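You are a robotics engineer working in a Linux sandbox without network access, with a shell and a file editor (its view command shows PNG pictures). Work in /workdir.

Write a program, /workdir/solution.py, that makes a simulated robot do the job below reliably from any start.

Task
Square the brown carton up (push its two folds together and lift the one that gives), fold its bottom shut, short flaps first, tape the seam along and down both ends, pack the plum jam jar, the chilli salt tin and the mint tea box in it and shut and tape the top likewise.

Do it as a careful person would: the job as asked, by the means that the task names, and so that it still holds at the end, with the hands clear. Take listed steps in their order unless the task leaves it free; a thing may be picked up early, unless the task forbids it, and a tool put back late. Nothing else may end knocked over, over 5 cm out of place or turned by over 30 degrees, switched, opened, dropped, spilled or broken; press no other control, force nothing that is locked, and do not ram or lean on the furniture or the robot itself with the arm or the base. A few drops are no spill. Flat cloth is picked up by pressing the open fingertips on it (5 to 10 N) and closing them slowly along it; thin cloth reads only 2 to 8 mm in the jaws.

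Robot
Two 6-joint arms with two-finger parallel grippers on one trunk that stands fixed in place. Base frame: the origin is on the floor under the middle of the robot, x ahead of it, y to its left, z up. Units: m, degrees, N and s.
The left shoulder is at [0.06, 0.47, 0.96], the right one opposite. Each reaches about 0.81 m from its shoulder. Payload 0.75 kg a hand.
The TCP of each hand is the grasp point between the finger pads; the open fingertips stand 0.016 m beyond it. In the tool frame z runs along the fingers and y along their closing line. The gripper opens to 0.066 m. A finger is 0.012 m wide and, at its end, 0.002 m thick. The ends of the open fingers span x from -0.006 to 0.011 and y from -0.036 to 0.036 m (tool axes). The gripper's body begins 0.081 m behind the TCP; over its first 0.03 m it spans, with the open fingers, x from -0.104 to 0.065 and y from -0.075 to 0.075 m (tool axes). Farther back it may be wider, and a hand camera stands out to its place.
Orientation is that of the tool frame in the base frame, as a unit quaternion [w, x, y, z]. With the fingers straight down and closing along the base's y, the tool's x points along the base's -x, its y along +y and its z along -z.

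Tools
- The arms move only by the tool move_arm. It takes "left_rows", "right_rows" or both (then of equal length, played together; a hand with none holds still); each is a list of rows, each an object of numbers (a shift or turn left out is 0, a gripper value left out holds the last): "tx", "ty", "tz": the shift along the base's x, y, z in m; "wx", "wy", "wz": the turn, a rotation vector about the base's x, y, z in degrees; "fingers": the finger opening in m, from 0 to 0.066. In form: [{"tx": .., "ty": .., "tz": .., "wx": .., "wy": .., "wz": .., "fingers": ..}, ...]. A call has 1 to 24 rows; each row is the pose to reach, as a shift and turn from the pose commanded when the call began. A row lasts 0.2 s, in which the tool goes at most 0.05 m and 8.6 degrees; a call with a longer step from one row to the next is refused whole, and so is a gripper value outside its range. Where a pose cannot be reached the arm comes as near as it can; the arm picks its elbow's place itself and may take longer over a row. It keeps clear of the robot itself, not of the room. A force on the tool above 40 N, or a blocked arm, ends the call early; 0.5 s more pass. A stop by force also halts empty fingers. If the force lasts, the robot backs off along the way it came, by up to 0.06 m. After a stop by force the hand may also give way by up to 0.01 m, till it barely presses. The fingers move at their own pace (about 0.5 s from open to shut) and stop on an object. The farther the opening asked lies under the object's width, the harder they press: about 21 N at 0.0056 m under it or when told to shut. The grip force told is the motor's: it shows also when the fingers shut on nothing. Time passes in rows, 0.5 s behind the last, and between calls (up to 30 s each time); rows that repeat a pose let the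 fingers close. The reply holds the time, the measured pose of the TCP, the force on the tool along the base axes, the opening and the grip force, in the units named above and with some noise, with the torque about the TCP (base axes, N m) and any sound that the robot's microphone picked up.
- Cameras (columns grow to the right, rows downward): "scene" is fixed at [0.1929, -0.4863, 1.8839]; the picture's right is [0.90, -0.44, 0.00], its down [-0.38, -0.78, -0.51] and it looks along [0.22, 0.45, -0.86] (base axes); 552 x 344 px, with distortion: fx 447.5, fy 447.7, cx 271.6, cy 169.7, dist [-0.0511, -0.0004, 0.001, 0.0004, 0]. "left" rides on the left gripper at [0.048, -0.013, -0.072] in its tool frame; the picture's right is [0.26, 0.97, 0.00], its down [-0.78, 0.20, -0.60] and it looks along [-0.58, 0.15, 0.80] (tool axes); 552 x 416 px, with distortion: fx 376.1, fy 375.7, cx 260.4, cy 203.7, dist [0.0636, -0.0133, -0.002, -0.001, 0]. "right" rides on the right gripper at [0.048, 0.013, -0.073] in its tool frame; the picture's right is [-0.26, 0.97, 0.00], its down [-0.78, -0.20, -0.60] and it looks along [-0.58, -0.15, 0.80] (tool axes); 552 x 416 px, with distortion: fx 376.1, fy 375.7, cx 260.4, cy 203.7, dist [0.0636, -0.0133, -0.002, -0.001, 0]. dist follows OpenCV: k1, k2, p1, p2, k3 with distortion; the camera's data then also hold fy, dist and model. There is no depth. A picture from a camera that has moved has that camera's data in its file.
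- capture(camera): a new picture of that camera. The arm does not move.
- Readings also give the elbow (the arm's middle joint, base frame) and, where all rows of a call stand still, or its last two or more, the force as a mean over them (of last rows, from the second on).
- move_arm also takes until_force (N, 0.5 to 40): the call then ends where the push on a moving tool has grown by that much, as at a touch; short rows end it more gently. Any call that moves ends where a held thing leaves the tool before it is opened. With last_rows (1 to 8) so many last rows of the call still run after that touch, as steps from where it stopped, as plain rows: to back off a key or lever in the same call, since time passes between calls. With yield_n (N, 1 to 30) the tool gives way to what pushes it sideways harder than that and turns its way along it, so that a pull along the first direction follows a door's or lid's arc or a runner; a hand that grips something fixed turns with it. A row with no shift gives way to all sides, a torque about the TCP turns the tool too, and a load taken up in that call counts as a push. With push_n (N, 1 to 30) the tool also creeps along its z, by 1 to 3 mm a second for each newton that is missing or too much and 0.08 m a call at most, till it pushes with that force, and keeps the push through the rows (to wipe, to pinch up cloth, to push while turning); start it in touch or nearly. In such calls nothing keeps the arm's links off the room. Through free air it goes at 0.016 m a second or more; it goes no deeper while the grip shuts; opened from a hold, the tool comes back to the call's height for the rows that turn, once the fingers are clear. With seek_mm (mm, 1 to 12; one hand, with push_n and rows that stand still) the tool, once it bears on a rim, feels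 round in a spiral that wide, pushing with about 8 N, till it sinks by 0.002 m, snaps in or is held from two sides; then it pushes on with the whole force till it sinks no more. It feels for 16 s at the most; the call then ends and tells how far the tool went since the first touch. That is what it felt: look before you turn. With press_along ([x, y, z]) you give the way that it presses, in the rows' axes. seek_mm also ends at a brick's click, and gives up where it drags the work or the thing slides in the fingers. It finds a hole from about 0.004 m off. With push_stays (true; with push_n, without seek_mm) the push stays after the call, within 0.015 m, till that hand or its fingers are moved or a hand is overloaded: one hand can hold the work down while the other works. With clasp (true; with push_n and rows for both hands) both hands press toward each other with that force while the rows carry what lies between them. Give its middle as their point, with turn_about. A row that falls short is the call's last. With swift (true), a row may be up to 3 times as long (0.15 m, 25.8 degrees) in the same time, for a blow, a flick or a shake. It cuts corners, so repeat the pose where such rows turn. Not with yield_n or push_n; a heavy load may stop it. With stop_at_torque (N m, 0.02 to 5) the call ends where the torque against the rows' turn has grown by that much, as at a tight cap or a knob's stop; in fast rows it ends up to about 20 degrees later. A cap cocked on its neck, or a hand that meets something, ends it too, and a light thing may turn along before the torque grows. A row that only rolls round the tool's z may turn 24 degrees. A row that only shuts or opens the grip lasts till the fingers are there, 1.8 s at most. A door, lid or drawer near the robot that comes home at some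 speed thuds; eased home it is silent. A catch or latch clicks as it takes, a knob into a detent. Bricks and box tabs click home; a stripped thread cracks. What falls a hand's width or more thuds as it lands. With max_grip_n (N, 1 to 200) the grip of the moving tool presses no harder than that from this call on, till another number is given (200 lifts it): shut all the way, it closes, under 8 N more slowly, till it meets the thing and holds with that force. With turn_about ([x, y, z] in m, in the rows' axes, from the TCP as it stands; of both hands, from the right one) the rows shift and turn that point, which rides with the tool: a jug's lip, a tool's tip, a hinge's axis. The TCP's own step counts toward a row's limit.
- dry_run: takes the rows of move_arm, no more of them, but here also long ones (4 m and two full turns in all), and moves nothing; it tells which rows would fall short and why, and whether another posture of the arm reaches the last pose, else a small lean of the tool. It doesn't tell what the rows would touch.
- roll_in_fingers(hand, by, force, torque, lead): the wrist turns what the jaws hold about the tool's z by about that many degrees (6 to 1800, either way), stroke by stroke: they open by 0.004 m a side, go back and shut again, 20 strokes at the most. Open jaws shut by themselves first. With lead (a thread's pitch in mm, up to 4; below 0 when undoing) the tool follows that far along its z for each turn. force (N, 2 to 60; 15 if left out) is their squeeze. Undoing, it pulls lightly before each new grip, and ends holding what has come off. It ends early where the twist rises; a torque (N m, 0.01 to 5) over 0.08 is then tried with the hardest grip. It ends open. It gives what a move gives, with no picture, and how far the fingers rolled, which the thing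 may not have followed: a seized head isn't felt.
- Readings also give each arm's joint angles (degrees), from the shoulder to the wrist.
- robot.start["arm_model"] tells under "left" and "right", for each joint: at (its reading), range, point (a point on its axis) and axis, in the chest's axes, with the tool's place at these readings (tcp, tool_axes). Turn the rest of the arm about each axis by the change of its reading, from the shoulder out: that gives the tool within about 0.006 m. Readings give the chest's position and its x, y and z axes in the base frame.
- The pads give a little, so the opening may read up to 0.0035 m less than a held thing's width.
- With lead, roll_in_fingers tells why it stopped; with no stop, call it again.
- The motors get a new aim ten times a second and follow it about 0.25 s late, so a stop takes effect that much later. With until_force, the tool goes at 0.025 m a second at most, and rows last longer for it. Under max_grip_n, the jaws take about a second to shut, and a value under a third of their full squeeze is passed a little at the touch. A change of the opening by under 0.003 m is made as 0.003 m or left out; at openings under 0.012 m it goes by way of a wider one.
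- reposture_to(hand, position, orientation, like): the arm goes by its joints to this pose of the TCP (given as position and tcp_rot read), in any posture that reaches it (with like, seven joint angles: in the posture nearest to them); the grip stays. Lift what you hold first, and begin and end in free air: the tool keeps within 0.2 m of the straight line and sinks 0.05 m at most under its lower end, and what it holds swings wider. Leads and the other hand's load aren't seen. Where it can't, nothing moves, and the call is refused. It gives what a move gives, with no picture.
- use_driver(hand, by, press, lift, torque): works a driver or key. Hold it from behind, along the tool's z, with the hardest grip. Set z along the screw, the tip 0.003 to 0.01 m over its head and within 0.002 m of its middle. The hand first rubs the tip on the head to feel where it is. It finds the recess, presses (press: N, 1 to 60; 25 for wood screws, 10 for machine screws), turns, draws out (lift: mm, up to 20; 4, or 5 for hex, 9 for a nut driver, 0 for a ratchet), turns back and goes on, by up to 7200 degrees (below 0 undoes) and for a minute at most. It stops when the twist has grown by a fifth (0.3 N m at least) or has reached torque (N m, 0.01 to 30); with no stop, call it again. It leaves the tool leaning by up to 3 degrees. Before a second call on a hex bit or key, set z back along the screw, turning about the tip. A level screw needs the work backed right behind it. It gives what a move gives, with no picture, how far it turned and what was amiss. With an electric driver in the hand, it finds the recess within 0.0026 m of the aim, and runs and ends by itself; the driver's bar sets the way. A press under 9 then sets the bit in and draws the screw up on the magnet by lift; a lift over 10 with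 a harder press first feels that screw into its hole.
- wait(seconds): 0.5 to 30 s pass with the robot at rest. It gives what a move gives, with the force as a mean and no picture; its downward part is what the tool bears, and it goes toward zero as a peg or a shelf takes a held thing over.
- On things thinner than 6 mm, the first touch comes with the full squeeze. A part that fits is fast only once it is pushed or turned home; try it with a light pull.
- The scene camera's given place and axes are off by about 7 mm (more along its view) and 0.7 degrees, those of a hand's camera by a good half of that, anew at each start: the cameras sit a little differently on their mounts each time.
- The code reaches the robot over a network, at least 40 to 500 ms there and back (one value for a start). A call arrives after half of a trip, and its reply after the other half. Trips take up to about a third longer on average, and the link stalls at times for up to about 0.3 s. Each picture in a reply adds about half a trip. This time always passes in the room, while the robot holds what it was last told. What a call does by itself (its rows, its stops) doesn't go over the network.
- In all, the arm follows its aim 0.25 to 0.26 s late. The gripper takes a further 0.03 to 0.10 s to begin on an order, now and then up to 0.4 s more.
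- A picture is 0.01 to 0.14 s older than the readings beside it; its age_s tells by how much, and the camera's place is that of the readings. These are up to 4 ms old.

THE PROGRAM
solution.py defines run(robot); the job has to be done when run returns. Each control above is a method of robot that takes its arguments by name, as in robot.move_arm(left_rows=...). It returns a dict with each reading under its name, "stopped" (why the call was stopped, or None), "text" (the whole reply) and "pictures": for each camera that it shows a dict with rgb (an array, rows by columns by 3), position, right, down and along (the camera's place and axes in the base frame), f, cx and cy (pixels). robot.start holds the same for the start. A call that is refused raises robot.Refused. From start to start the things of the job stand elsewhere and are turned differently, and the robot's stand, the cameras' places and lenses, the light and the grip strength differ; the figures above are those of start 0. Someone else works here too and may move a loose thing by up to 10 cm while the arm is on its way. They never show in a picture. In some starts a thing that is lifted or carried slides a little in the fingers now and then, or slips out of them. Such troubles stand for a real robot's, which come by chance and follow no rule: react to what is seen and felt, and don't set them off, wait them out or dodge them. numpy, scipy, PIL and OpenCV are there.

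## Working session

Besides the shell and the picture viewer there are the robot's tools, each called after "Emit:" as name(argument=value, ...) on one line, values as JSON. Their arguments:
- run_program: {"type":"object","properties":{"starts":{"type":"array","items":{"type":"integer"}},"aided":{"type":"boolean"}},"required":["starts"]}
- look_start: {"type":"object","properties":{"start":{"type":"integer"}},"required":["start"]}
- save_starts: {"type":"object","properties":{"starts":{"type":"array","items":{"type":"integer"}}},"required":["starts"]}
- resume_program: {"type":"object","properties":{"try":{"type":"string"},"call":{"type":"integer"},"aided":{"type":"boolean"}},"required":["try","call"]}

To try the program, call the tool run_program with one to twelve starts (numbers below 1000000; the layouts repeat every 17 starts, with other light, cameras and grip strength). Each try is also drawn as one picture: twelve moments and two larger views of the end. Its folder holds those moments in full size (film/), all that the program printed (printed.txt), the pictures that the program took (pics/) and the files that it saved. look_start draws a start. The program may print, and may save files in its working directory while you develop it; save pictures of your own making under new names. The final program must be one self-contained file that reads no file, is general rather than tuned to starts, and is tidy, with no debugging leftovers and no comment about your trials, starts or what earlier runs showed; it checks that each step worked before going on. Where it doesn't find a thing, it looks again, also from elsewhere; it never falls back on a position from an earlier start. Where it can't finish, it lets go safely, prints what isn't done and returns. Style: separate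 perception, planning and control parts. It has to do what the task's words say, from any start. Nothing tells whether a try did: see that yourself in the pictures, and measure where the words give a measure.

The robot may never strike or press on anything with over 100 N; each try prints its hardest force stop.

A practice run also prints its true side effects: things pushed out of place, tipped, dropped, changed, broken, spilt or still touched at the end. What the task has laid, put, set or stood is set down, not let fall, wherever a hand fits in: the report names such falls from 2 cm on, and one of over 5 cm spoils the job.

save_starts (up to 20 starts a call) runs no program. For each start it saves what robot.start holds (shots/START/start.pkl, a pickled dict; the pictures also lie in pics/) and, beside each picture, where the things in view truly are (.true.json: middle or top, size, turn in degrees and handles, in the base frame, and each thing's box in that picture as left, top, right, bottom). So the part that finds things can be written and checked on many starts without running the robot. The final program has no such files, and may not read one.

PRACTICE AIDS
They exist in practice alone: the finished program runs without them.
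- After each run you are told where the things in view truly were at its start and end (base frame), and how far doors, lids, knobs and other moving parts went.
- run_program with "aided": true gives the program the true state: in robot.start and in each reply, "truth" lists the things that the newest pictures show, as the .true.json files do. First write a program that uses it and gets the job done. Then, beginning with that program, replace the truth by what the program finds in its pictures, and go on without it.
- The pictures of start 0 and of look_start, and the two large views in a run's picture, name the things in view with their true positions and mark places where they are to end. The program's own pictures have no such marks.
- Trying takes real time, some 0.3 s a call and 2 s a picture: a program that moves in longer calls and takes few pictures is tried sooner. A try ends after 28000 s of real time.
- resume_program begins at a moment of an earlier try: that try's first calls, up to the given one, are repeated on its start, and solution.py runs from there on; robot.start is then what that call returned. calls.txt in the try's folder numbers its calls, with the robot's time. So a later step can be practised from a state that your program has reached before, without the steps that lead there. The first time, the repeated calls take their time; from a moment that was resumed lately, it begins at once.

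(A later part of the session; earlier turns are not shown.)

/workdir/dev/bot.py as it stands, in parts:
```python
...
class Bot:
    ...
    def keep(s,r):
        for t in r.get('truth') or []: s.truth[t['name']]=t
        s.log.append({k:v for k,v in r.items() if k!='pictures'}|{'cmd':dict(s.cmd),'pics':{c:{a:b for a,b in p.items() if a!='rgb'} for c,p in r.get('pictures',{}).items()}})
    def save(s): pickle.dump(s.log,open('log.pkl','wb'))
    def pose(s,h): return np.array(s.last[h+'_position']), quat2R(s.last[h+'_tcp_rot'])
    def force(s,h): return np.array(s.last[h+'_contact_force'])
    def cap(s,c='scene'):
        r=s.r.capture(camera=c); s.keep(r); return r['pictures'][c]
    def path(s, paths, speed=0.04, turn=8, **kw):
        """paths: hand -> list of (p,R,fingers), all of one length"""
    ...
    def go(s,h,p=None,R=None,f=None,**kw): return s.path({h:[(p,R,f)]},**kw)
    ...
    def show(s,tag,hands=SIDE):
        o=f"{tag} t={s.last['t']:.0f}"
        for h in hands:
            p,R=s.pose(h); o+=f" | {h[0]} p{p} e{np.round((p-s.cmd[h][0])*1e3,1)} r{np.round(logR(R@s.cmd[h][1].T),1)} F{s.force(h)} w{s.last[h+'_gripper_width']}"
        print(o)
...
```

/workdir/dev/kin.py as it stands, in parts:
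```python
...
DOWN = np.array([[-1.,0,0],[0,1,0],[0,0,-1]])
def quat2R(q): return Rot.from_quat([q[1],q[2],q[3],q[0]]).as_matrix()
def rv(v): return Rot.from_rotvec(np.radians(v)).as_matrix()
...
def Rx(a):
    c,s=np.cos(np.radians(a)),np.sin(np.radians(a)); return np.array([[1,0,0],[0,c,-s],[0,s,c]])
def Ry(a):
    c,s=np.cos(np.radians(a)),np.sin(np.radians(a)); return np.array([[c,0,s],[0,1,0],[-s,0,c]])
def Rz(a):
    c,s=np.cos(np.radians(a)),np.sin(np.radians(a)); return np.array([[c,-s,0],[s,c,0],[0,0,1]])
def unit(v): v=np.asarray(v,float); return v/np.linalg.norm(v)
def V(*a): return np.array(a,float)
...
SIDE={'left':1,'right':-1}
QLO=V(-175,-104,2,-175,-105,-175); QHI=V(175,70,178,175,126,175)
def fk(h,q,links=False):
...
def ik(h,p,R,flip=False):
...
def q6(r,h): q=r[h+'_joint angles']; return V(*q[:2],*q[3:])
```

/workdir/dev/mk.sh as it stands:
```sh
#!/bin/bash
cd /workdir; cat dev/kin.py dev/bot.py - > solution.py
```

Emit:
resume_program(try="009_start3", call=18, aided=true)

```text
start 3: the program ran to its end; ended at 48 s after 19 calls; force stops 0; side effects: carton left is still touched; tape gun is still touched; picture: runs/010_start3/film.png
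truly, at the start (base frame, m): brown carton middle [0.315, 0.12, 0.742], turned -90.0 degrees; plum jam jar middle [0.255, -0.26, 0.775], turned -90.0 degrees; brown carton inside top [0.272, 0.12, 0.818], turned -90.0 degrees; chilli salt tin middle [0.345, -0.26, 0.77], turned -90.0 degrees; mint tea box middle [0.435, -0.26, 0.777], turned -90.0 degrees; pantry tray middle [0.345, -0.26, 0.746], turned -90.0 degrees; brown carton right top flap middle [0.397, -0.06, 0.744], turned to -0.0 degrees (shut 90.0, open 0.0); brown carton back top flap middle [0.401, -0.03, 0.751], turned to 0.0 degrees (shut 90.0, open 0.0); brown carton back wall middle [0.314, -0.03, 0.751], turned to 178.0 degrees (shut 90.0, open 0.0); brown carton left wall middle [0.315, 0.15, 0.748], turned to 2.0 degrees (shut 90.0, open 0.0); brown carton left bottom flap middle [0.232, 0.15, 0.748], turned to 0.0 degrees (shut 90.0, open 0.0); brown carton front bottom flap middle [0.228, 0.12, 0.742], turned to 0.0 degrees (shut 90.0, open 0.0); brown carton back bottom flap middle [0.228, -0.03, 0.751], turned to 0.0 degrees (shut 90.0, open 0.0); brown carton left top flap middle [0.397, 0.15, 0.748], turned to 0.0 degrees (shut 90.0, open 0.0); brown carton front top flap middle [0.401, 0.12, 0.742], turned to 0.0 degrees (shut 90.0, open 0.0); tea towel middle [0.434, -0.501, 0.752], its own corners [[0.291, -0.362, 0.741], [0.31, -0.605, 0.741], [0.562, -0.628, 0.741], [0.559, -0.395, 0.741]], 48% lying open
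truly, at the end (base frame, m): brown carton middle [0.305, 0.185, 0.742], turned -88.0 degrees; plum jam jar middle [0.255, -0.26, 0.775], turned -90.0 degrees; brown carton inside top [0.263, 0.183, 0.818], turned -88.0 degrees; chilli salt tin middle [0.345, -0.26, 0.77], turned -90.0 degrees; mint tea box middle [0.435, -0.26, 0.777], turned -90.0 degrees; brown carton left wall middle [0.304, 0.215, 0.748], turned to 2.0 degrees (shut 90.0, open 0.0); brown carton left top flap middle [0.386, 0.218, 0.748], turned to -0.1 degrees (shut 90.0, open 0.0); red tape gun middle [0.355, 0.391, 0.769], turned 5.0 degrees; brown carton left bottom flap middle [0.221, 0.211, 0.748], turned to 0.1 degrees (shut 90.0, open 0.0); brown carton front top flap middle [0.391, 0.188, 0.742], turned to 0.1 degrees (shut 90.0, open 0.0); brown carton front bottom flap middle [0.219, 0.181, 0.742], turned to 0.2 degrees (shut 90.0, open 0.0); brown carton back wall middle [0.311, 0.035, 0.751], turned to 178.0 degrees (shut 90.0, open 0.0); brown carton back top flap middle [0.397, 0.038, 0.751], turned to 0.1 degrees (shut 90.0, open 0.0); brown carton back bottom flap middle [0.225, 0.031, 0.751], turned to 0.1 degrees (shut 90.0, open 0.0); pantry tray middle [0.345, -0.26, 0.746], turned -90.0 degrees; leaflet middle [0.705, 0.1, 0.873], turned -90.0 degrees
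truly, parts that move: brown carton right top flap turns from 90 (shut) to 0 (open) degrees: -0 at the start, -0 to 0.3 on the way, 0.3 at the end; brown carton back top flap turns from 90 (shut) to 0 (open) degrees: 0 at the start, 0 to 0.1 on the way, 0.1 at the end; brown carton back wall turns from 90 (shut) to 0 (open) degrees: 178 at the start, 169.3 to 178 on the way, 178 at the end; brown carton left wall turns from 90 (shut) to 0 (open) degrees: 2 at the start, 2 to 10.7 on the way, 2 at the end; brown carton left bottom flap turns from 90 (shut) to 0 (open) degrees: 0 at the start, 0 to 0.2 on the way, 0.1 at the end; brown carton front bottom flap turns from 90 (shut) to 0 (open) degrees: 0 at the start, 0 to 0.2 on the way, 0.2 at the end; brown carton back bottom flap turns from 90 (shut) to 0 (open) degrees: 0 at the start, 0 to 0.1 on the way, 0.1 at the end; brown carton left top flap turns from 90 (shut) to 0 (open) degrees: 0 at the start, -0.1 to 0.9 on the way, -0.1 at the end
C[0.304, 0.192, 0.742] yaw -87.0 tilt 0 wall [2.0]
C[0.304, 0.192, 0.742] yaw -87.0 tilt 0 wall [2.0]
{'name': 'brown carton left wall', 'centre': [0.303, 0.223, 0.748], 'moves': 'turns', 'axis': [-1.0, -0.04, 0.0], 'pivot': [0.306, 0.148, 0.749], 'now': 2.0, 'shut_open': [90.0, 0.0]}
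L t=34 | l p[0.2994 0.3077 0.7586] e[-3.6 -4.5  4.3] r[-0.4 -0.5  0.4] F[-1.8  1.7  0.4] w0.0498
C[0.304, 0.192, 0.742] yaw -87.0 tilt 0 wall [2.0]
L t=35 | l p[0.2993 0.3029 0.7587] e[-3.7 -3.3  4.4] r[-0.3 -0.5  0.6] F[-2.4  2.7  4.2] w0.0498
C[0.304, 0.192, 0.742] yaw -88.0 tilt 0 wall [2.0]
L t=36 | l p[0.2992 0.2972 0.7587] e[-3.8 -3.   4.4] r[-0.4 -0.7  0.3] F[-1.5  2.4  2.4] w0.0498
C[0.304, 0.186, 0.742] yaw -87.0 tilt 0 wall [2.0]
1 [-2.5  1.9  2.1] [ 0.3161 -0.0603  0.8318] [-0.5 -1.3 -1.6] C[0.304, 0.186, 0.742] yaw -87.0 tilt 0 wall [2.0]
2 [-2.2  2.3  1.8] [ 0.3172 -0.0493  0.8407] [-0.8 -1.1 -1.4] C[0.304, 0.186, 0.742] yaw -87.0 tilt 0 wall [2.0]
3 [-2.7  1.9  2. ] [ 0.3167 -0.039   0.8491] [ 0.  -1.6 -0.4] C[0.304, 0.185, 0.742] yaw -87.0 tilt 0 wall [2.0]
4 [-2.2  3.   2.4] [ 0.3176 -0.0255  0.8616] [-2.  -2.  -0.6] C[0.305, 0.185, 0.742] yaw -87.0 tilt 0 wall [2.0]
5 [-1.7  1.6  1.3] [ 0.3178 -0.0125  0.8709] [-0.8 -3.3  0.5] C[0.305, 0.185, 0.742] yaw -87.0 tilt 0 wall [2.0]
6 [-1.3  3.2  2.1] [ 0.3188 -0.0007  0.877 ] [-1.5 -2.7  1.1] C[0.305, 0.185, 0.742] yaw -88.0 tilt 0 wall [2.0]
7 [-2.1  2.6  2.8] [0.3184 0.0111 0.8845] [-2.1 -2.7  0.1] C[0.305, 0.185, 0.742] yaw -88.0 tilt 0 wall [2.0]
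8 [-1.8  2.5  1.4] [0.3185 0.023  0.8932] [-2.1 -3.7  0.3] C[0.305, 0.185, 0.742] yaw -88.0 tilt 0 wall [2.0]
9 [-1.7  2.6  2.4] [0.3174 0.0343 0.9007] [-1.3 -3.8  0.3] C[0.305, 0.185, 0.742] yaw -88.0 tilt 0 wall [2.0]
10 [-1.8  2.   2.5] [0.3182 0.0467 0.9086] [-1.7 -4.2 -0.4] C[0.305, 0.185, 0.742] yaw -88.0 tilt 0 wall [2.0]
11 [-2.1  2.3  0.8] [0.3182 0.0594 0.9159] [-2.8 -2.9 -0.2] C[0.305, 0.185, 0.742] yaw -88.0 tilt 0 wall [2.0]
```

```bash
cd /workdir; cat >> dev/kin.py <<'EOF'
def jac(h,q):
    p,R,pts,ax=fk(h,q,True)
    return np.vstack([np.cross(ax,p-pts).T,ax.T])
EOF
cat > dev/fitk.py <<'EOF'
import sys,pickle; sys.path.insert(0,'/workdir/dev')
from kin import *
np.set_printoptions(precision=2,suppress=True,linewidth=200)
X=[];Y=[]
for f in sys.argv[1:]:
    L=[r for r in pickle.load(open(f'/workdir/runs/{f}/log.pkl','rb')) if 't' in r]
    for a,b in zip(L,L[1:]):
        if a['stopped'] or b['stopped']: continue
        for h in SIDE:
            o=[]
            for r in (a,b):
                q=q6(r,h); qc=ik(h,*r['cmd'][h],flip=q[4]<0)
                if qc is None: break
                o.append((np.radians(qc-q), -jac(h,q).T@np.r_[r[h+'_contact_force'],r[h+'_ft_torque']]))
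            if len(o)==2 and np.abs(o[1][0]).max()<.2 and np.linalg.norm(a['cmd'][h][0]-b['cmd'][h][0])<.03: X.append(o[1][0]-o[0][0]); Y.append(o[1][1]-o[0][1])
X=np.array(X);Y=np.array(Y)
for j in range(6):
    k=X[:,j]@Y[:,j]/(X[:,j]@X[:,j]); print(j,'k %.1f'%k,'res %.3f of %.3f'%(np.std(Y[:,j]-k*X[:,j]),np.std(Y[:,j])))
L=[r for r in pickle.load(open(f'/workdir/runs/005_start3/log.pkl','rb')) if 't' in r]
for r in L[:7]:
    h='left';q=q6(r,h); print(np.array(ik(h,*r['cmd'][h])-q), -jac(h,q).T@np.r_[r[h+'_contact_force'],r[h+'_ft_torque']])
EOF
python3 dev/fitk.py 006_start3 007_start3 008_start3 009_start3
```

```text
0 k 75.1 res 0.401 of 0.654
1 k 92.9 res 0.745 of 1.066
2 k 141.2 res 0.649 of 1.082
3 k 37.3 res 0.190 of 0.237
4 k 72.8 res 0.430 of 0.570
5 k 6.0 res 0.076 of 0.081
[ 0.04 -0.06  0.1  -0.07  0.    0.  ] [ 0.19  0.41  0.33  0.11  0.05 -0.  ]
[ 0.28  0.64  1.45  2.31 -2.41 -2.58] [-0.16  0.23  0.09 -0.05 -0.12  0.01]
[ 1.24  1.15  0.6   4.95 -1.51 -4.37] [-0.08  0.22 -0.22  0.06 -0.26 -0.03]
[ 1.14  0.98  0.52  4.58 -1.11 -4.47] [ 0.23 -0.04 -0.4   0.09 -0.   -0.04]
[ 0.94  1.19  0.36  4.59 -1.1  -4.68] [-0.26  0.23 -0.56  0.21 -0.34  0.03]
[ 0.94  1.2   0.19  4.69 -0.97 -4.56] [ 0.    0.14 -0.3   0.11 -0.18 -0.01]
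[ 0.94  1.21  0.01  4.47 -0.94 -4.43] [-0.23 -0.15 -0.67  0.18 -0.23 -0.06]
```

```bash
cd /workdir; cat >> dev/bot.py <<'EOF'
    def place(s,h,p,R,like=None):
        x,y,z,w=Rot.from_matrix(R).as_quat()
        kw={} if like is None else {'like':[float(a) for a in np.insert(like,2,0)]}
        s.last=s.r.reposture_to(hand=h,position=[float(a) for a in p],orientation=[float(w),float(x),float(y),float(z)],**kw)
        s.cmd[h]=(np.array(p,float),R); s.keep(s.last); return s.last
def tip(p,R): return np.asarray(p)-0.016*R[:,2]
EOF
dev/mk.sh <<'EOF'
def run(robot):
    b=Bot(robot); rng=np.random.default_rng(1)
    for h in SIDE:
        s=SIDE[h]; b.place(h,V(.33,.33*s,1.0),DOWN,ik(h,V(.33,.33*s,1.0),DOWN))
    b.show('home'); print(b.last['text'][-300:]); b.cap()
    for h in SIDE:
        s=SIDE[h]; n=0; qp=q6(b.last,h)
        while n<16:
            R=rv(V(rng.uniform(-50,15)*s,rng.uniform(-30,35),0))@Rz(rng.uniform(-100,40)*s)@DOWN
            along=R@V(-.58,.15*s,.8)
            if along[2]>-.5: continue
            tgt=V(rng.uniform(.36,.46),rng.uniform(-.08,.1),.75); p=tgt-along*rng.uniform(.25,.36)-R@V(.048,-.013*s,-.072)
            q=ik(h,p,R)
            if q is None or p[2]<.88 or p[0]<.25 or (q<QLO+10).any() or (q>QHI-10).any() or q[4]<20 or np.abs(q-qp).max()>100: continue
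            b.go(h,p,R); b.cap(h); n+=1; qp=q
        b.go(h,V(.36,.2*s,.95),DOWN)
        for p,R in ((V(.42,.03*s+.03,.752),Rx(-20*s)@DOWN),(V(.36,.06*s,.752),Rx(-35*s)@Rz(-90*s)@DOWN)):
            b.go(h,tip(p+V(0,0,.04),R),R,0); b.go(h,tip(p+V(0,0,.01),R),R,speed=.01)
            for i in range(12):
                b.go(h,b.cmd[h][0]+V(0,0,-.003))
                if b.force(h)[2]>14: break
            p0=b.cmd[h][0]
            for d,w in (((.004,0,0),(0,0,3)),((-.004,0,0),(0,0,-3)),((0,.004,0),(0,0,0)),((0,-.004,0),(0,0,0))): b.go(h,p0+V(*d),rv(w)@R)
            b.go(h,p0+V(0,0,.1),R,.066)
        b.go(h,V(.33,.33*s,1.0),DOWN)
    b.save()
EOF
```

```text
(no output)
```

Emit:
run_program(starts=[9], aided=true)

```text
start 9: the program ran to its end; ended at 175 s after 111 calls; force stops 0; side effects: none; picture: runs/011_start9/film.png
truly, at the start (base frame, m): brown carton middle [0.415, 0.07, 0.742], turned -90.0 degrees; plum jam jar middle [0.583, -0.303, 0.775], turned 97.0 degrees; brown carton inside top [0.372, 0.07, 0.818], turned -90.0 degrees; chilli salt tin middle [0.494, -0.313, 0.77], turned 97.0 degrees; mint tea box middle [0.404, -0.324, 0.777], turned 97.0 degrees; brown carton left bottom flap middle [0.332, 0.1, 0.748], turned to 0.0 degrees (shut 90.0, open 0.0); brown carton front bottom flap middle [0.328, 0.07, 0.742], turned to 0.0 degrees (shut 90.0, open 0.0); brown carton left wall middle [0.415, 0.1, 0.748], turned to 2.0 degrees (shut 90.0, open 0.0); pantry tray middle [0.494, -0.313, 0.746], turned 97.0 degrees; brown carton right wall middle [0.414, -0.11, 0.744], turned to 2.0 degrees (shut 90.0, open 0.0); brown carton left top flap middle [0.497, 0.1, 0.748], turned to 0.0 degrees (shut 90.0, open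 0.0); brown carton front top flap middle [0.501, 0.07, 0.742], turned to 0.0 degrees (shut 90.0, open 0.0); brown carton back wall middle [0.414, -0.08, 0.751], turned to 178.0 degrees (shut 90.0, open 0.0); brown carton back bottom flap middle [0.328, -0.08, 0.751], turned to 0.0 degrees (shut 90.0, open 0.0); brown carton back top flap middle [0.501, -0.08, 0.751], turned to 0.0 degrees (shut 90.0, open 0.0); red tape gun middle [0.456, 0.35, 0.769], turned 0.0 degrees
truly, at the end (base frame, m): brown carton middle [0.409, 0.07, 0.742], turned -87.0 degrees; plum jam jar middle [0.583, -0.303, 0.775], turned 97.0 degrees; brown carton inside top [0.367, 0.068, 0.818], turned -87.0 degrees; chilli salt tin middle [0.494, -0.313, 0.77], turned 97.0 degrees; mint tea box middle [0.404, -0.324, 0.777], turned 97.0 degrees; red tape gun middle [0.456, 0.35, 0.769], turned 0.0 degrees; pantry tray middle [0.494, -0.313, 0.746], turned 97.0 degrees; brown carton right bottom flap middle [0.336, -0.114, 0.744], turned to 0.1 degrees (shut 90.0, open 0.0); brown carton left bottom flap middle [0.325, 0.096, 0.748], turned to 0.4 degrees (shut 90.0, open 0.0); brown carton right wall middle [0.418, -0.11, 0.744], turned to 2.0 degrees (shut 90.0, open 0.0); brown carton back bottom flap middle [0.33, -0.084, 0.751], turned to 0.0 degrees (shut 90.0, open 0.0); brown carton left wall middle [0.408, 0.1, 0.748], turned to 2.0 degrees (shut 90.0, open 0.0); brown carton back wall middle [0.417, -0.08, 0.751], turned to 178.0 degrees (shut 90.0, open 0.0); brown carton front bottom flap middle [0.323, 0.065, 0.742], turned to 0.0 degrees (shut 90.0, open 0.0); brown carton left top flap middle [0.49, 0.104, 0.748], turned to 0.0 degrees (shut 90.0, open 0.0); tea towel middle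 [0.534, -0.551, 0.752], its own corners [[0.391, -0.412, 0.741], [0.41, -0.655, 0.741], [0.662, -0.678, 0.741], [0.659, -0.445, 0.741]], 48% lying open
truly, parts that move: brown carton left bottom flap turns from 90 (shut) to 0 (open) degrees: 0 at the start, 0 to 0.4 on the way, 0.4 at the end; brown carton front bottom flap turns from 90 (shut) to 0 (open) degrees: 0 at the start, 0 to 0 on the way, 0 at the end; brown carton left wall turns from 90 (shut) to 0 (open) degrees: 2 at the start, 2 to 2 on the way, 2 at the end; brown carton right wall turns from 90 (shut) to 0 (open) degrees: 2 at the start, 2 to 2 on the way, 2 at the end; brown carton left top flap turns from 90 (shut) to 0 (open) degrees: 0 at the start, 0 to 0 on the way, 0 at the end; brown carton front top flap turns from 90 (shut) to 0 (open) degrees: 0 at the start, 0 to 0 on the way, 0 at the end; brown carton back wall turns from 90 (shut) to 0 (open) degrees: 178 at the start, 178 to 178 on the way, 178 at the end; brown carton back bottom flap turns from 90 (shut) to 0 (open) degrees: 0 at the start, 0 to 0 on the way, 0 at the end
home t=3 | l p[0.3287 0.3282 0.9934] e[-1.3 -1.8 -6.6] r[ 0.6  1.3 -0.1] F[ 1.7 -1.3  0.9] w0.0661 | r p[ 0.33   -0.3279  0.9936] e[ 0.   2.1 -6.4] r[-0.5  1.1  0.2] F[2.8 1.  0.2] w0.0661
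 0.2]
right_ft_torque: [-0.02, 0.04, -0.04]
right_gripper_width: 0.0661
right_grip_force: 0.0
right_joint angles: [27.7, -7.8, 0.0, 111.7, 0.1, 77.4, 27.5]
right_elbow: [0.0758, -0.4609, 1.2649]
chest position: [-0.0001, 0.0001, 0.9599]
chest axes: [[1.0, 0.0, 0.0], [0.0, 1.0, 0.0], [0.0, 0.0, 1.0]]
```

```bash
cd /workdir; cat > dev/fitk.py <<'EOF'
import sys,pickle; sys.path.insert(0,'/workdir/dev')
from kin import *
np.set_printoptions(precision=3,suppress=True,linewidth=200)
def greg(h,q):
    p,R,pts,ax=fk(h,q,True); G=V(0,0,9.81); cols=[]
    s=SIDE[h]; R2=Rz(-s*q[0])@Ry(q[1])
    def col(pt,n): return np.array([ax[j]@np.cross(pt-pts[j],G) if j<n else 0 for j in range(6)])
    def dcol(d,n): return np.array([ax[j]@np.cross(d,G) if j<n else 0 for j in range(6)])
    return np.array([dcol(R2[:,2],2),dcol(R2[:,0],2),dcol(unit(pts[3]-pts[2]),3),dcol(R[:,2],6),dcol(R[:,0],6)]).T
if __name__=='__main__':
  L=[r for r in pickle.load(open(f'/workdir/runs/011_start9/log.pkl','rb')) if 't' in r][3:]
  E=[];T=[];G=[]
  for r in L:
    for h in SIDE:
        q=q6(r,h); qc=ik(h,*r['cmd'][h],flip=q[4]<0)
        E.append(np.radians(qc-q)); T.append(-jac(h,q).T@np.r_[r[h+'_contact_force'],r[h+'_ft_torque']]); G.append(greg(h,q))
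  E,T,G=map(np.array,(E,T,G))
  for j in range(6):
    A=np.c_[T[:,j],G[:,j]]; x=np.linalg.lstsq(A,E[:,j],rcond=1e-6)[0]
    print(j,'Kp %.1f'%(1/x[0]),'g/Kp deg',np.degrees(x[1:])*9.81,'res deg %.3f of %.3f'%(np.degrees(np.std(E[:,j]-A@x)),np.degrees(np.std(E[:,j]))),'free tau std %.2f'%np.std(T[:30:2,j]))
EOF
python3 dev/fitk.py
cat > dev/ba.py <<'EOF'
import sys,pickle,glob,cv2; sys.path.insert(0,'/workdir/dev')
from kin import *
from scipy.optimize import least_squares
np.set_printoptions(precision=1,suppress=True,linewidth=200)
run=sys.argv[1]
L=pickle.load(open(f'/workdir/runs/{run}/log.pkl','rb'))
files=sorted(glob.glob(f'/workdir/runs/{run}/pics/*.png'))[3:]
views=[];k=0
for r in L[1:]:
    if 't' in r: last=r
    for c,p in r['pics'].items():
        assert c in files[k]; views.append(dict(p,cam=c,file=files[k],r=last)); k+=1
def Km(v): return np.array([[v['f'],0,v['cx']],[0,v['fy'],v['cy']],[0,0,1]])
def Rc(v): return np.column_stack([v['right'],v['down'],v['along']])
def ortho(v,z=.74,res=.001,x0=.15,y0=-.45,nx=650,ny=1000):
    X,Y=np.meshgrid(x0+res*np.arange(nx),y0+res*np.arange(ny),indexing='ij'); P=(np.stack([X,Y,0*X+z],-1).reshape(-1,3)-v['position'])@Rc(v)
    ok=(P[:,2]>.05)&(np.hypot(P[:,0],P[:,1])<1.0*P[:,2]); x=P[:,0]/P[:,2]; y=P[:,1]/P[:,2]; r2=x*x+y*y; d=v['dist']; f=1+d[0]*r2+d[1]*r2*r2
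    u=(x*f+2*d[2]*x*y+d[3]*(r2+2*x*x))*v['f']+v['cx']; w=(y*f+d[2]*(r2+2*y*y)+2*d[3]*x*y)*v['fy']+v['cy']; u[~ok]=-9
    return cv2.remap(cv2.imread(v['file']),u.reshape(nx,ny).astype('f4'),w.reshape(nx,ny).astype('f4'),cv2.INTER_LINEAR)
if __name__=='__main__':
    ims=[]
    for v in [views[i] for i in (0,1,2,3,4,5,17,18,19)]:
        o=ortho(v,.75)
        cv2.rectangle(o,(450+175-360,415-150-123),(450+175,415-150+123),(0,255,0),1)
        ims.append(o[::-1,::-1][150:,250:850])
    cv2.imwrite('/workdir/tmp/m.png',cv2.resize(np.vstack([np.hstack(ims[i:i+3]) for i in (0,3,6)]),None,fx=.75,fy=.75,interpolation=cv2.INTER_AREA))
EOF
python3 dev/ba.py 011_start9
```

```text
0 Kp 307.6 g/Kp deg [0. 0. 0. 0. 0.] res deg 0.226 of 0.234 free tau std 0.40
1 Kp 237.3 g/Kp deg [0.425 1.323 0.    0.464 0.488] res deg 0.377 of 0.652 free tau std 0.31
2 Kp 170.5 g/Kp deg [-0.     0.     0.515  0.4    0.081] res deg 0.217 of 0.417 free tau std 1.03
3 Kp 87.3 g/Kp deg [ 0.     0.     0.     0.726 -0.012] res deg 0.248 of 0.290 free tau std 0.14
4 Kp 328.6 g/Kp deg [-0.     0.     0.     0.548 -0.141] res deg 0.290 of 0.301 free tau std 0.75
5 Kp 17.7 g/Kp deg [ 0.     0.     0.    -0.    -0.046] res deg 0.297 of 0.326 free tau std 0.05
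```

View /workdir/tmp/m.png

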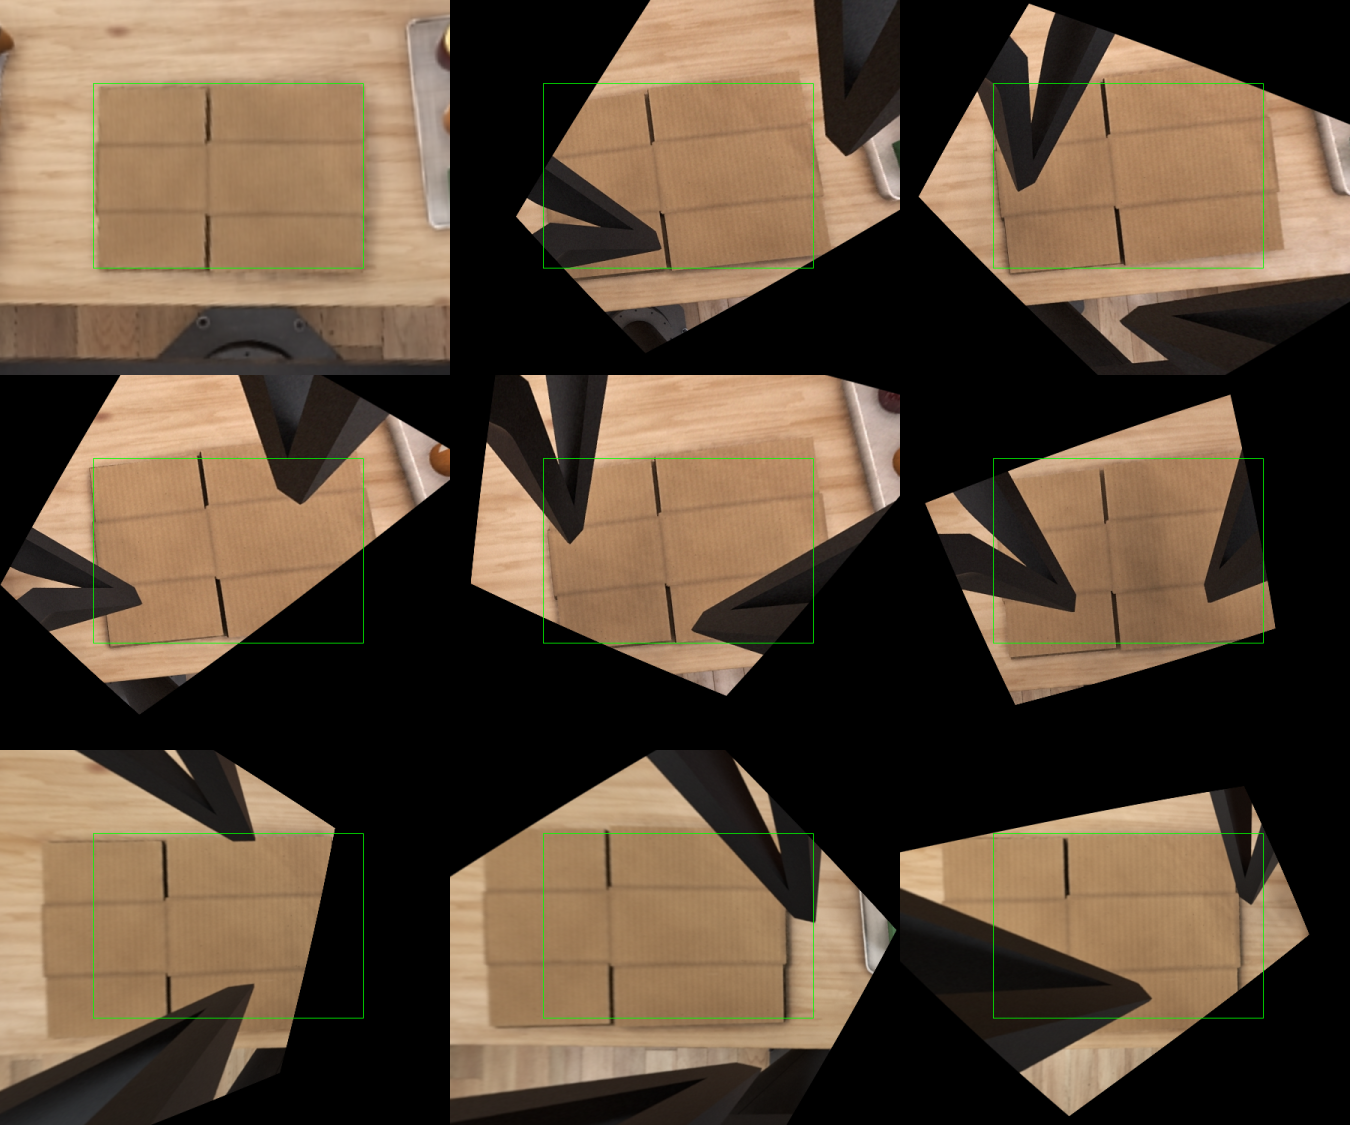

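```bash
cd /workdir; cat > dev/vis.py <<'EOF'
import cv2
from scipy.optimize import least_squares
class Cam:
    """Pinhole camera with lens distortion; R's columns are right, down, along."""
    def __init__(s,pic,p=None,R=None):
        s.pic=pic; s.p=np.asarray(pic['position'],float) if p is None else p
        if R is None:
            u,_,v=np.linalg.svd(np.column_stack([pic['right'],pic['down'],pic['along']])); R=u@v
        s.R=R
    def project(s,P):
        c=s.pic; P=(np.asarray(P,float)-s.p)@s.R; z=np.maximum(P[...,2],1e-3); x=P[...,0]/z; y=P[...,1]/z
        r2=np.minimum(x*x+y*y,1.5); d=c['dist']; f=1+d[0]*r2+d[1]*r2*r2
        return np.stack([(x*f+2*d[2]*x*y+d[3]*(r2+2*x*x))*c['f']+c['cx'],(y*f+d[2]*(r2+2*y*y)+2*d[3]*x*y)*c['fy']+c['cy']],-1)
    def rays(s,uv):
        c=s.pic; K=np.array([[c['f'],0,c['cx']],[0,c['fy'],c['cy']],[0,0,1.]])
        n=cv2.undistortPoints(np.asarray(uv,float).reshape(-1,1,2),K,np.asarray(c['dist'],float))[:,0]
        return np.c_[n,np.ones(len(n))]@s.R.T
    def on_plane(s,uv,z):
        d=s.rays(uv); return s.p+d*((z-s.p[2])/d[:,2])[:,None]
def sample(img,uv):
    sh=uv.shape[:-1]; m=uv.reshape(-1,2).astype('f4'); n=len(m); pad=(-n)%1000
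    m=np.vstack([m,np.zeros((pad,2),'f4')]).reshape(-1,1000,2)
    o=cv2.remap(img,m,None,cv2.INTER_LINEAR,borderMode=cv2.BORDER_CONSTANT,borderValue=0)
    return o.reshape((-1,)+img.shape[2:])[:n].reshape(sh+img.shape[2:])
def logimg(rgb): return np.log(rgb.astype('f4')+12)
EOF
cat > dev/load.py <<'EOF'
import sys,pickle,glob,os
exec(open('/workdir/dev/kin.py').read()); exec(open('/workdir/dev/vis.py').read())
np.set_printoptions(precision=3,suppress=True,linewidth=200)
def load(run):
    run=glob.glob(f'/workdir/runs/{run}*')[0]
    L=pickle.load(open(f'{run}/log.pkl','rb')); files=sorted(glob.glob(f'{run}/pics/*.png')); files=[f for f in files if not os.path.basename(f).startswith('000')]
    views=[];k=0; last=L[0]
    n=sum(len(r['pics']) for r in L[1:]); files=files[len(files)-n:]
    for r in L[1:]:
        if 't' in r: last=r
        for c,p in r['pics'].items():
            assert c in files[k]; views.append(dict(p,cam=c,file=files[k],r=last,truth=r.get('truth'),rgb=cv2.imread(files[k])[...,::-1].copy())); k+=1
    return L,views
def save(ims,cols=3,scale=1.,out='/workdir/tmp/m.png'):
    ims=[cv2.resize(np.ascontiguousarray(i),None,fx=scale,fy=scale,interpolation=cv2.INTER_CUBIC if scale>1 else cv2.INTER_AREA) for i in ims]
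    h=max(i.shape[0] for i in ims); w=max(i.shape[1] for i in ims); W=np.zeros((h*((len(ims)+cols-1)//cols),w*min(cols,len(ims)),3),'u1')
    for k,i in enumerate(ims): W[k//cols*h:k//cols*h+i.shape[0],k%cols*w:k%cols*w+i.shape[1]]=i if i.ndim==3 else i[...,None]
    cv2.imwrite(out,W[...,::-1])
EOF
cat > dev/cal1.py <<'EOF'
exec(open('/workdir/dev/load.py').read())
L,views=load('011')
def zt(v): return np.where(v<-.045,.7522,.7522-(v+.045)*.0349)
def edges(d=(.1235,.1195,.003)):
    a,b,g=d; S=[]
    def seg(u0,v0,u1,v1,kind,z=None):
        n=max(2,int(np.hypot(u1-u0,v1-v0)/.008)); t=(np.arange(n)+.5)/n; u=u0+(u1-u0)*t; v=v0+(v1-v0)*t
        for i in range(n): S.append((u[i],v[i],zt(v[i]) if z is None else z,u1-u0,v1-v0,kind))
    for s in (1,-1):
        seg(s*a,-.25,s*a,-.05,0); seg(s*.055,-.255+g,s*.12,-.255+g,0); seg(s*.055,.105-g,s*.115,.105-g,0)
        seg(s*.055,-.045-g,s*.115,-.045-g,2);seg(s*.055,-.045+g,s*.115,-.045+g,3)
        seg(s*.0485,-.25,s*.0485,-.05,1); seg(s*.0445,-.04,s*.0445,.1,1)
    seg(-.04,-.045,.04,-.045,1)
    return np.array(S)
E=edges(); O=V(.4145,.07,0)
P=E[:,:3]+O; T=np.c_[E[:,3:5],np.zeros(len(E))]; T/=np.linalg.norm(T,axis=1)[:,None]; KIND=E[:,5]
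def scores(v,cam,R):
    uv=cam.project(P); t=cam.project(P+T*.001)-uv; ppm=np.linalg.norm(t,axis=1); t/=ppm[:,None]
    ny=cam.project(P+np.cross([0,0,1],T)*.001)-uv
    n=np.c_[-t[:,1],t[:,0]]; n*=np.sign((n*ny).sum(1))[:,None]
    o=np.arange(-R-4,R+5); G=uv[:,None,None]+o[None,:,None,None]*n[:,None,None]+np.arange(-3,4)[None,None,:,None]*t[:,None,None]
    I=sample(v['log'],G).mean(2); ok=sample(v['ok'],G).min((1,2))>.99
    g=I[:,5:-3]-I[:,3:-5]; l=I.mean(2)
    S=np.linalg.norm(g,axis=2)
    S=np.where(KIND[:,None]==1,(l[:,:-8]+l[:,8:])/2-l[:,4:-4],S)
    S=np.where(KIND[:,None]==2,g.mean(2)*np.sign(np.cross([0,0,1],T)[:,1:2])*-1,S); S=np.where(KIND[:,None]==3,g.mean(2)*np.sign(np.cross([0,0,1],T)[:,1:2]),S)
    return uv,n,S,ok
for h in SIDE:
    st=np.array([v['rgb'] for v in views if v['cam']==h]).astype('f4').mean(3); m=(np.percentile(st,80,axis=0)>85).astype('u1')
    m=cv2.erode(m,np.ones((7,7)),borderValue=0)
    for v in views:
        if v['cam']==h: v['ok']=m.astype('f4')
views[0]['ok']=np.ones(views[0]['rgb'].shape[:2],'f4')
ims=[]
for v in views:
    v['log']=cv2.GaussianBlur(logimg(v['rgb']),(0,0),.8); c0=Cam(v)
    mk=lambda x:Cam(v,c0.p+x[:3]*1e-3,rv(x[3:])@c0.R)
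    x=np.zeros(6)
    # coarse: rotation about the camera only
    if v['cam']!='scene':
        lum=cv2.GaussianBlur(v['log'].mean(2),(0,0),1.5); D=np.maximum(cv2.GaussianBlur(lum,(0,0),6)-lum,0)*v['ok']; D=np.sqrt(cv2.GaussianBlur(D,(0,0),1.5))
        Q=P[KIND>0]; best=(-1,None)
        for wz in np.arange(-9,9.1,1.):
            for wy in np.arange(-9,9.1,.6):
                W=np.c_[np.arange(-10,10.1,.6),np.full(34,wy),np.full(34,wz)]
                Rm=Rot.from_rotvec(np.radians(W)).as_matrix(); sc=sample(D,c0.project(np.einsum('nj,kji->kni',Q-c0.p,Rm)+c0.p)).sum(1)
                if sc.max()>best[0]: best=(sc.max(),W[sc.argmax()])
        x[3:]=best[1]
    for R in (10,8,5,4,3,3):
        uv,n,S,ok=scores(v,mk(x),R); k=S.argmax(1); ok&=(k>0)&(k<2*R)&(S.max(1)>.02); k=np.clip(k,1,2*R-1); i=np.arange(len(k))
        a,b_,c=S[i,k-1],S[i,k],S[i,k+1]; off=k-R+.5*(a-c)/np.minimum(a-2*b_+c,-1e-6); tg=uv+n*off[:,None]
        f=lambda x:np.r_[((mk(x).project(P)-tg)*n).sum(1)[ok],x[:3]/15]
        x=least_squares(f,x,loss='cauchy',f_scale=max(.6,R/5)).x
    v['x']=x; v['obs']=(P[ok],tg[ok],n[ok],KIND[ok]); v['true']=mk(x); res=f(x)
    o=''
    if v['cam']!='scene':
        Rt=quat2R(v['r'][v['cam']+'_tcp_rot']); pt=V(*v['r'][v['cam']+'_position']); tcp=mk(x).p+rv(x[3:])@(pt-c0.p)
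        o=f"toolrot {np.round(Rt.T@x[3:],1)} tcp err {np.round((tcp-pt)*1e3,1)} in tool {np.round(Rt.T@(tcp-pt)*1e3,1)} q {q6(v['r'],v['cam']).round()}"
    print(v['cam'][0],ok.sum(),'%.2f'%np.median(np.abs(res)),o or x)
pickle.dump([{k:v[k] for k in v if k not in('log','ok','rgb','true')} for v in views],open('/workdir/tmp/cal1.pkl','wb'))
EOF
python3 dev/cal1.py
```

```text
s 190 0.41 [  2.868 -57.702 -35.027   3.551  -0.285   0.562]
l 161 0.22 toolrot [-2.7  0.9  6.8] tcp err [-4.5  7.6 -6.2] in tool [ 0.2 10.8 -0.1] q [ 40.  16. 100.  53.  55.  31.]
l 156 0.37 toolrot [-2.1  2.7  5. ] tcp err [ 6.6  7.9 -0.4] in tool [ 3.6  9.2 -2.8] q [ 38.  29.  71.  18.  99. -22.]
l 114 0.20 toolrot [-3.2  0.5  6.4] tcp err [-8.1  6.4 -3. ] in tool [ 3.4 10.2 -0.8] q [ 24.  18. 102.  55.  67.  26.]
l 135 0.25 toolrot [-2.9  1.6  5.5] tcp err [5.6 8.3 1.8] in tool [ 1.2  9.5 -3.4] q [46. 27. 71. 12. 90.  6.]
l 123 0.19 toolrot [-2.7  0.7  4.8] tcp err [ 7.2  9.2 -1.5] in tool [-7.1  8.8 -3.3] q [ 48.  51.  36.  26. 101.  53.]
l 155 0.14 toolrot [-0.9  1.7  7.9] tcp err [-1.8  6.8 -3.1] in tool [ 4.4  6.3 -0.7] q [ 49.   1. 132.  32.  23.   2.]
l 134 0.26 toolrot [-1.6  3.2  6. ] tcp err [ 4.6  8.7 -1.5] in tool [ 4.9  8.2 -2.7] q [ 34.  36.  76.  26.  78. -32.]
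l 138 0.32 toolrot [-2.7  1.6  4.7] tcp err [5.6 5.1 4.7] in tool [ 2.2  8.1 -3. ] q [ 64.  54.  28. -10. 110.   2.]
l 116 0.20 toolrot [-1.9 -1.1  7.6] tcp err [-4.6  5.  -4.4] in tool [0.8 8.  1.3] q [ 56.   1. 115.  20.  40.  74.]
l 159 0.16 toolrot [-2.8 -0.1  6.5] tcp err [5.3 2.3 8.7] in tool [-1.8  9.2 -4.6] q [ 77.  29.  89. -32.  69.  34.]
l 121 0.23 toolrot [-3.2  0.6  5.7] tcp err [ 2.8  9.  -0.5] in tool [-0.6  9.2 -2. ] q [44. 36. 72. 23. 84. 27.]
l 134 0.36 toolrot [-4.5  1.8  5.3] tcp err [0.  4.1 0.7] in tool [ 1.4  3.3 -2.2] q [32. 26. 83. 32. 80. 10.]
l 102 0.22 toolrot [-1.8 -1.8  6.4] tcp err [-1.7  6.1 -0.5] in tool [-2.   5.9 -0.9] q [54. 32. 66.  9. 71. 86.]
l 137 0.20 toolrot [-2.   1.1  7.5] tcp err [7.3 5.6 1.5] in tool [ 1.3  9.2 -0.8] q [ 67.  14. 109. -11.  44.  12.]
l 110 0.41 toolrot [-1.4  3.   5.5] tcp err [7.6 2.5 4.8] in tool [ 4.   7.7 -3.2] q [ 57.  52.  42. -12.  89. -40.]
l 113 0.49 toolrot [-0.9  4.8  6.5] tcp err [ 9.4 -0.9  7.7] in tool [ 0.   9.6 -7.5] q [ 47.  37.  70.  -7.  79. -40.]
r 141 0.30 toolrot [-0.1  2.8  2.2] tcp err [  5.9 -27.   -2.9] in tool [27.5 -3.7 -2. ] q [ 36.  38.  61.  13.  86. -60.]
r 172 0.17 toolrot [0.4 2.5 1.8] tcp err [  2.2 -22.3  -3.1] in tool [21.4 -7.4  0.2] q [ 32.  12.  99.  13.  81. -49.]
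r 96 0.38 toolrot [1.8 1.  2.5] tcp err [  4.5 -20.9  -7. ] in tool [ 12.4 -18.7   1. ] q [ 32.  47.  53.  23. 104. -19.]
r 161 0.20 toolrot [1.5 1.  0.1] tcp err [  5.3 -17.5  -4.8] in tool [  1.5 -18.1  -5.4] q [ 45.  10. 117.  41.  42.  -6.]
r 111 0.34 toolrot [2.7 0.6 0.4] tcp err [ 13.5 -17.2  -3.1] in tool [  3.1 -21.6   3.4] q [ 63.  21. 100. -10.  46.  25.]
r 153 0.31 toolrot [ 1.9 -1.   0.4] tcp err [ 10.1 -18.4  -5.9] in tool [-13.7 -16.   -5.7] q [ 50.   8. 105.  33.  52.  44.]
r 125 0.23 toolrot [ 2.4 -0.4  0.6] tcp err [ 15.9 -18.3  -4.9] in tool [ -7.2 -23.6  -0.5] q [62. 27. 87. 11. 54. 34.]
r 139 0.38 toolrot [2.1 1.4 2.1] tcp err [ 14.7 -20.5  -1.1] in tool [  8.8 -23.4   3.6] q [61. 35. 66. -1. 90.  4.]
r 166 0.18 toolrot [-0.7  2.8  1.2] tcp err [ -0.9 -24.5  -3.2] in tool [24.6  2.7 -0.5] q [ 26.  17.  97.  10.  66. -72.]
r 108 0.36 toolrot [2.1 1.8 2.5] tcp err [ 14.7 -21.2  -0.4] in tool [  9.8 -22.9   6.5] q [ 60.  45.  51. -10.  95.   2.]
r 79 0.24 toolrot [-0.9 -4.4 -0.9] tcp err [  0.4 -18.2  14.4] in tool [ -8.7  -8.  -20. ] q [64. 34. 80.  6. 44. 97.]
r 121 0.19 toolrot [2.6 0.7 1.1] tcp err [ 11.  -18.9  -4.4] in tool [  4.5 -21.6   2.9] q [55. 19. 96.  3. 61. 12.]
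r 105 0.32 toolrot [ 2.1 -0.9  2.4] tcp err [ 15.7 -21.9  -5.3] in tool [-11.2 -23.9  -7.8] q [49. 55. 35. 29. 91. 40.]
r 136 0.30 toolrot [0.5 2.7 1.2] tcp err [  4.7 -24.1  -2.5] in tool [23.  -8.3 -3.4] q [ 38.  29.  86.  17.  65. -50.]
r 169 0.20 toolrot [2.1 1.4 1.5] tcp err [ 13.7 -20.2  -2.2] in tool [ 11.3 -20.9   5.9] q [64. 17. 91. -6. 80.  2.]
r 174 0.33 toolrot [0.7 2.7 1. ] tcp err [  7.9 -22.2  -2.4] in tool [21.8 -8.6  3.1] q [ 50.  12. 102.  -5.  62. -35.]
```

```bash
cd /workdir; cat > dev/cal2.py <<'EOF'
exec(open('/workdir/dev/load.py').read())
sys.path.insert(0,'/workdir/dev')
from fitk import greg
np.set_printoptions(precision=2,suppress=True,linewidth=200)
views=pickle.load(open('/workdir/tmp/cal1.pkl','rb'))
for h in SIDE:
    vs=[v for v in views if v['cam']==h and len(v['obs'][0])>90]
    for v in vs:
        c=Cam(v); Rt=quat2R(v['r'][h+'_tcp_rot']); pt=V(*v['r'][h+'_position']); v['q']=q6(v['r'],h); v['m']=(Rt.T@(c.p-pt),Rt.T@c.R); v['t']=(pt,Rt); v['g']=greg(h,v['q']); v['fk']=fk(h,v['q'])
        v['e']=ik(h,*v['r']['cmd'][h])-v['q']
    def model(v,x):
        G=v['g']/9.81
        gq=G@V(0,0,0,1,0)*V(0,x[12],x[13],x[14],x[15],0)+V(0,x[16]*G[1,0]+x[17]*G[1,2],x[18]*G[2,2],0,0,0)
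        dq=x[:6]+gq+x[19:25]*(v['q']-V(50,25,80,10,70,0))/100+x[25:31]*np.tanh((v['e']-V(0,-1,-.8,0,0,0))/.2)
        p,R=fk(h,v['q']+dq); p0,R0=v['fk']; p=p-p0+v['t'][0]; R=R@R0.T@v['t'][1]
        Rb=rv(x[34:37]); s0=V(.06,.47*SIDE[h],.96); p=s0+Rb@(p-s0)+x[31:34]*1e-3; R=Rb@R
        return Cam(v,p+R@(v['m'][0]+x[6:9]*1e-3),R@rv(x[9:12])@v['m'][1]),p
    sig=np.r_[[3]*6,[3]*3,[.5]*3,[1]*7,[1]*6,[.3]*6,[4]*3,[.5]*3]
    for name,idx in (('offs',range(6)),('offs+mount',range(12)),('+grav',range(19)),('+grav+scale',range(25)),('+grav+backlash',[*range(19),*range(25,31)]),('+grav+base',[*range(19),*range(31,37)]),('all',range(37))):
        idx=list(idx)
        def full(y): x=np.zeros(37); x[idx]=y; return x
        def f(y):
            x=full(y); return np.r_[np.concatenate([((model(v,x)[0].project(v['obs'][0])-v['obs'][1])*v['obs'][2]).sum(1) for v in vs]),3*y/sig[idx]]
        y=least_squares(f,np.zeros(len(idx)),loss='soft_l1',f_scale=1).x; r=f(y)
        print(h,name,'med %.2f p90 %.2f'%(np.median(np.abs(r)),np.percentile(np.abs(r),90)),y if name in('offs+mount','+grav','all') else '')
EOF
python3 dev/cal2.py
```

```text
left offs med 1.79 p90 5.62 
left offs+mount med 0.60 p90 1.74 [ 0.43  0.39 -0.44 -2.41  0.92 -4.7  -0.52  4.49 -4.64 -0.31  0.9   0.37]
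left +grav med 0.44 p90 1.39 [ 0.41 -0.31  0.26 -2.42  1.19 -5.06  0.51  4.31 -4.43 -0.24  0.61  0.1   0.21 -0.32  0.03  0.26  0.29 -1.24  1.17]
left +grav+scale med 0.42 p90 1.34 
left +grav+backlash med 0.42 p90 1.37 
left +grav+base med 0.37 p90 1.24 
left all med 0.35 p90 1.21 [ 0.57 -0.4   0.69 -2.43  1.24 -4.95  2.02  4.53 -6.13 -0.12  0.41  0.05  0.03 -0.01 -0.    0.    0.13 -0.65  0.8   0.07  0.1  -0.24 -0.06  0.12  0.02 -0.01 -0.    0.    0.01  0.01 -0.    3.42 -2.91
 -3.12  0.07 -0.19 -0.02]
right offs med 1.22 p90 2.82 
right offs+mount med 0.72 p90 1.93 [-1.9   0.11  0.43 -2.66  1.56  0.34  1.47  1.93 -0.47 -0.25 -0.23  0.03]
right +grav med 0.48 p90 1.39 [-1.82  0.49 -0.59 -2.63  1.1   0.39  0.3   0.52  0.37 -0.39  0.07  0.03  0.14 -0.08 -0.39 -0.15 -0.38  1.3  -1.88]
right +grav+scale med 0.39 p90 1.27 
right +grav+backlash med 0.45 p90 1.33 
right +grav+base med 0.36 p90 1.20 
right all med 0.35 p90 1.17 [-1.72  0.05  0.63 -2.7   1.45  0.52 -1.57  1.23 -0.08 -0.31  0.14 -0.   -0.05  0.3   0.26 -0.32  0.23  0.23  0.39  0.1   0.35 -0.12 -0.32 -0.03  0.11 -0.02 -0.01 -0.03  0.03 -0.01  0.01 -2.35 -4.96
 -2.93  0.01  0.05 -0.02]
```

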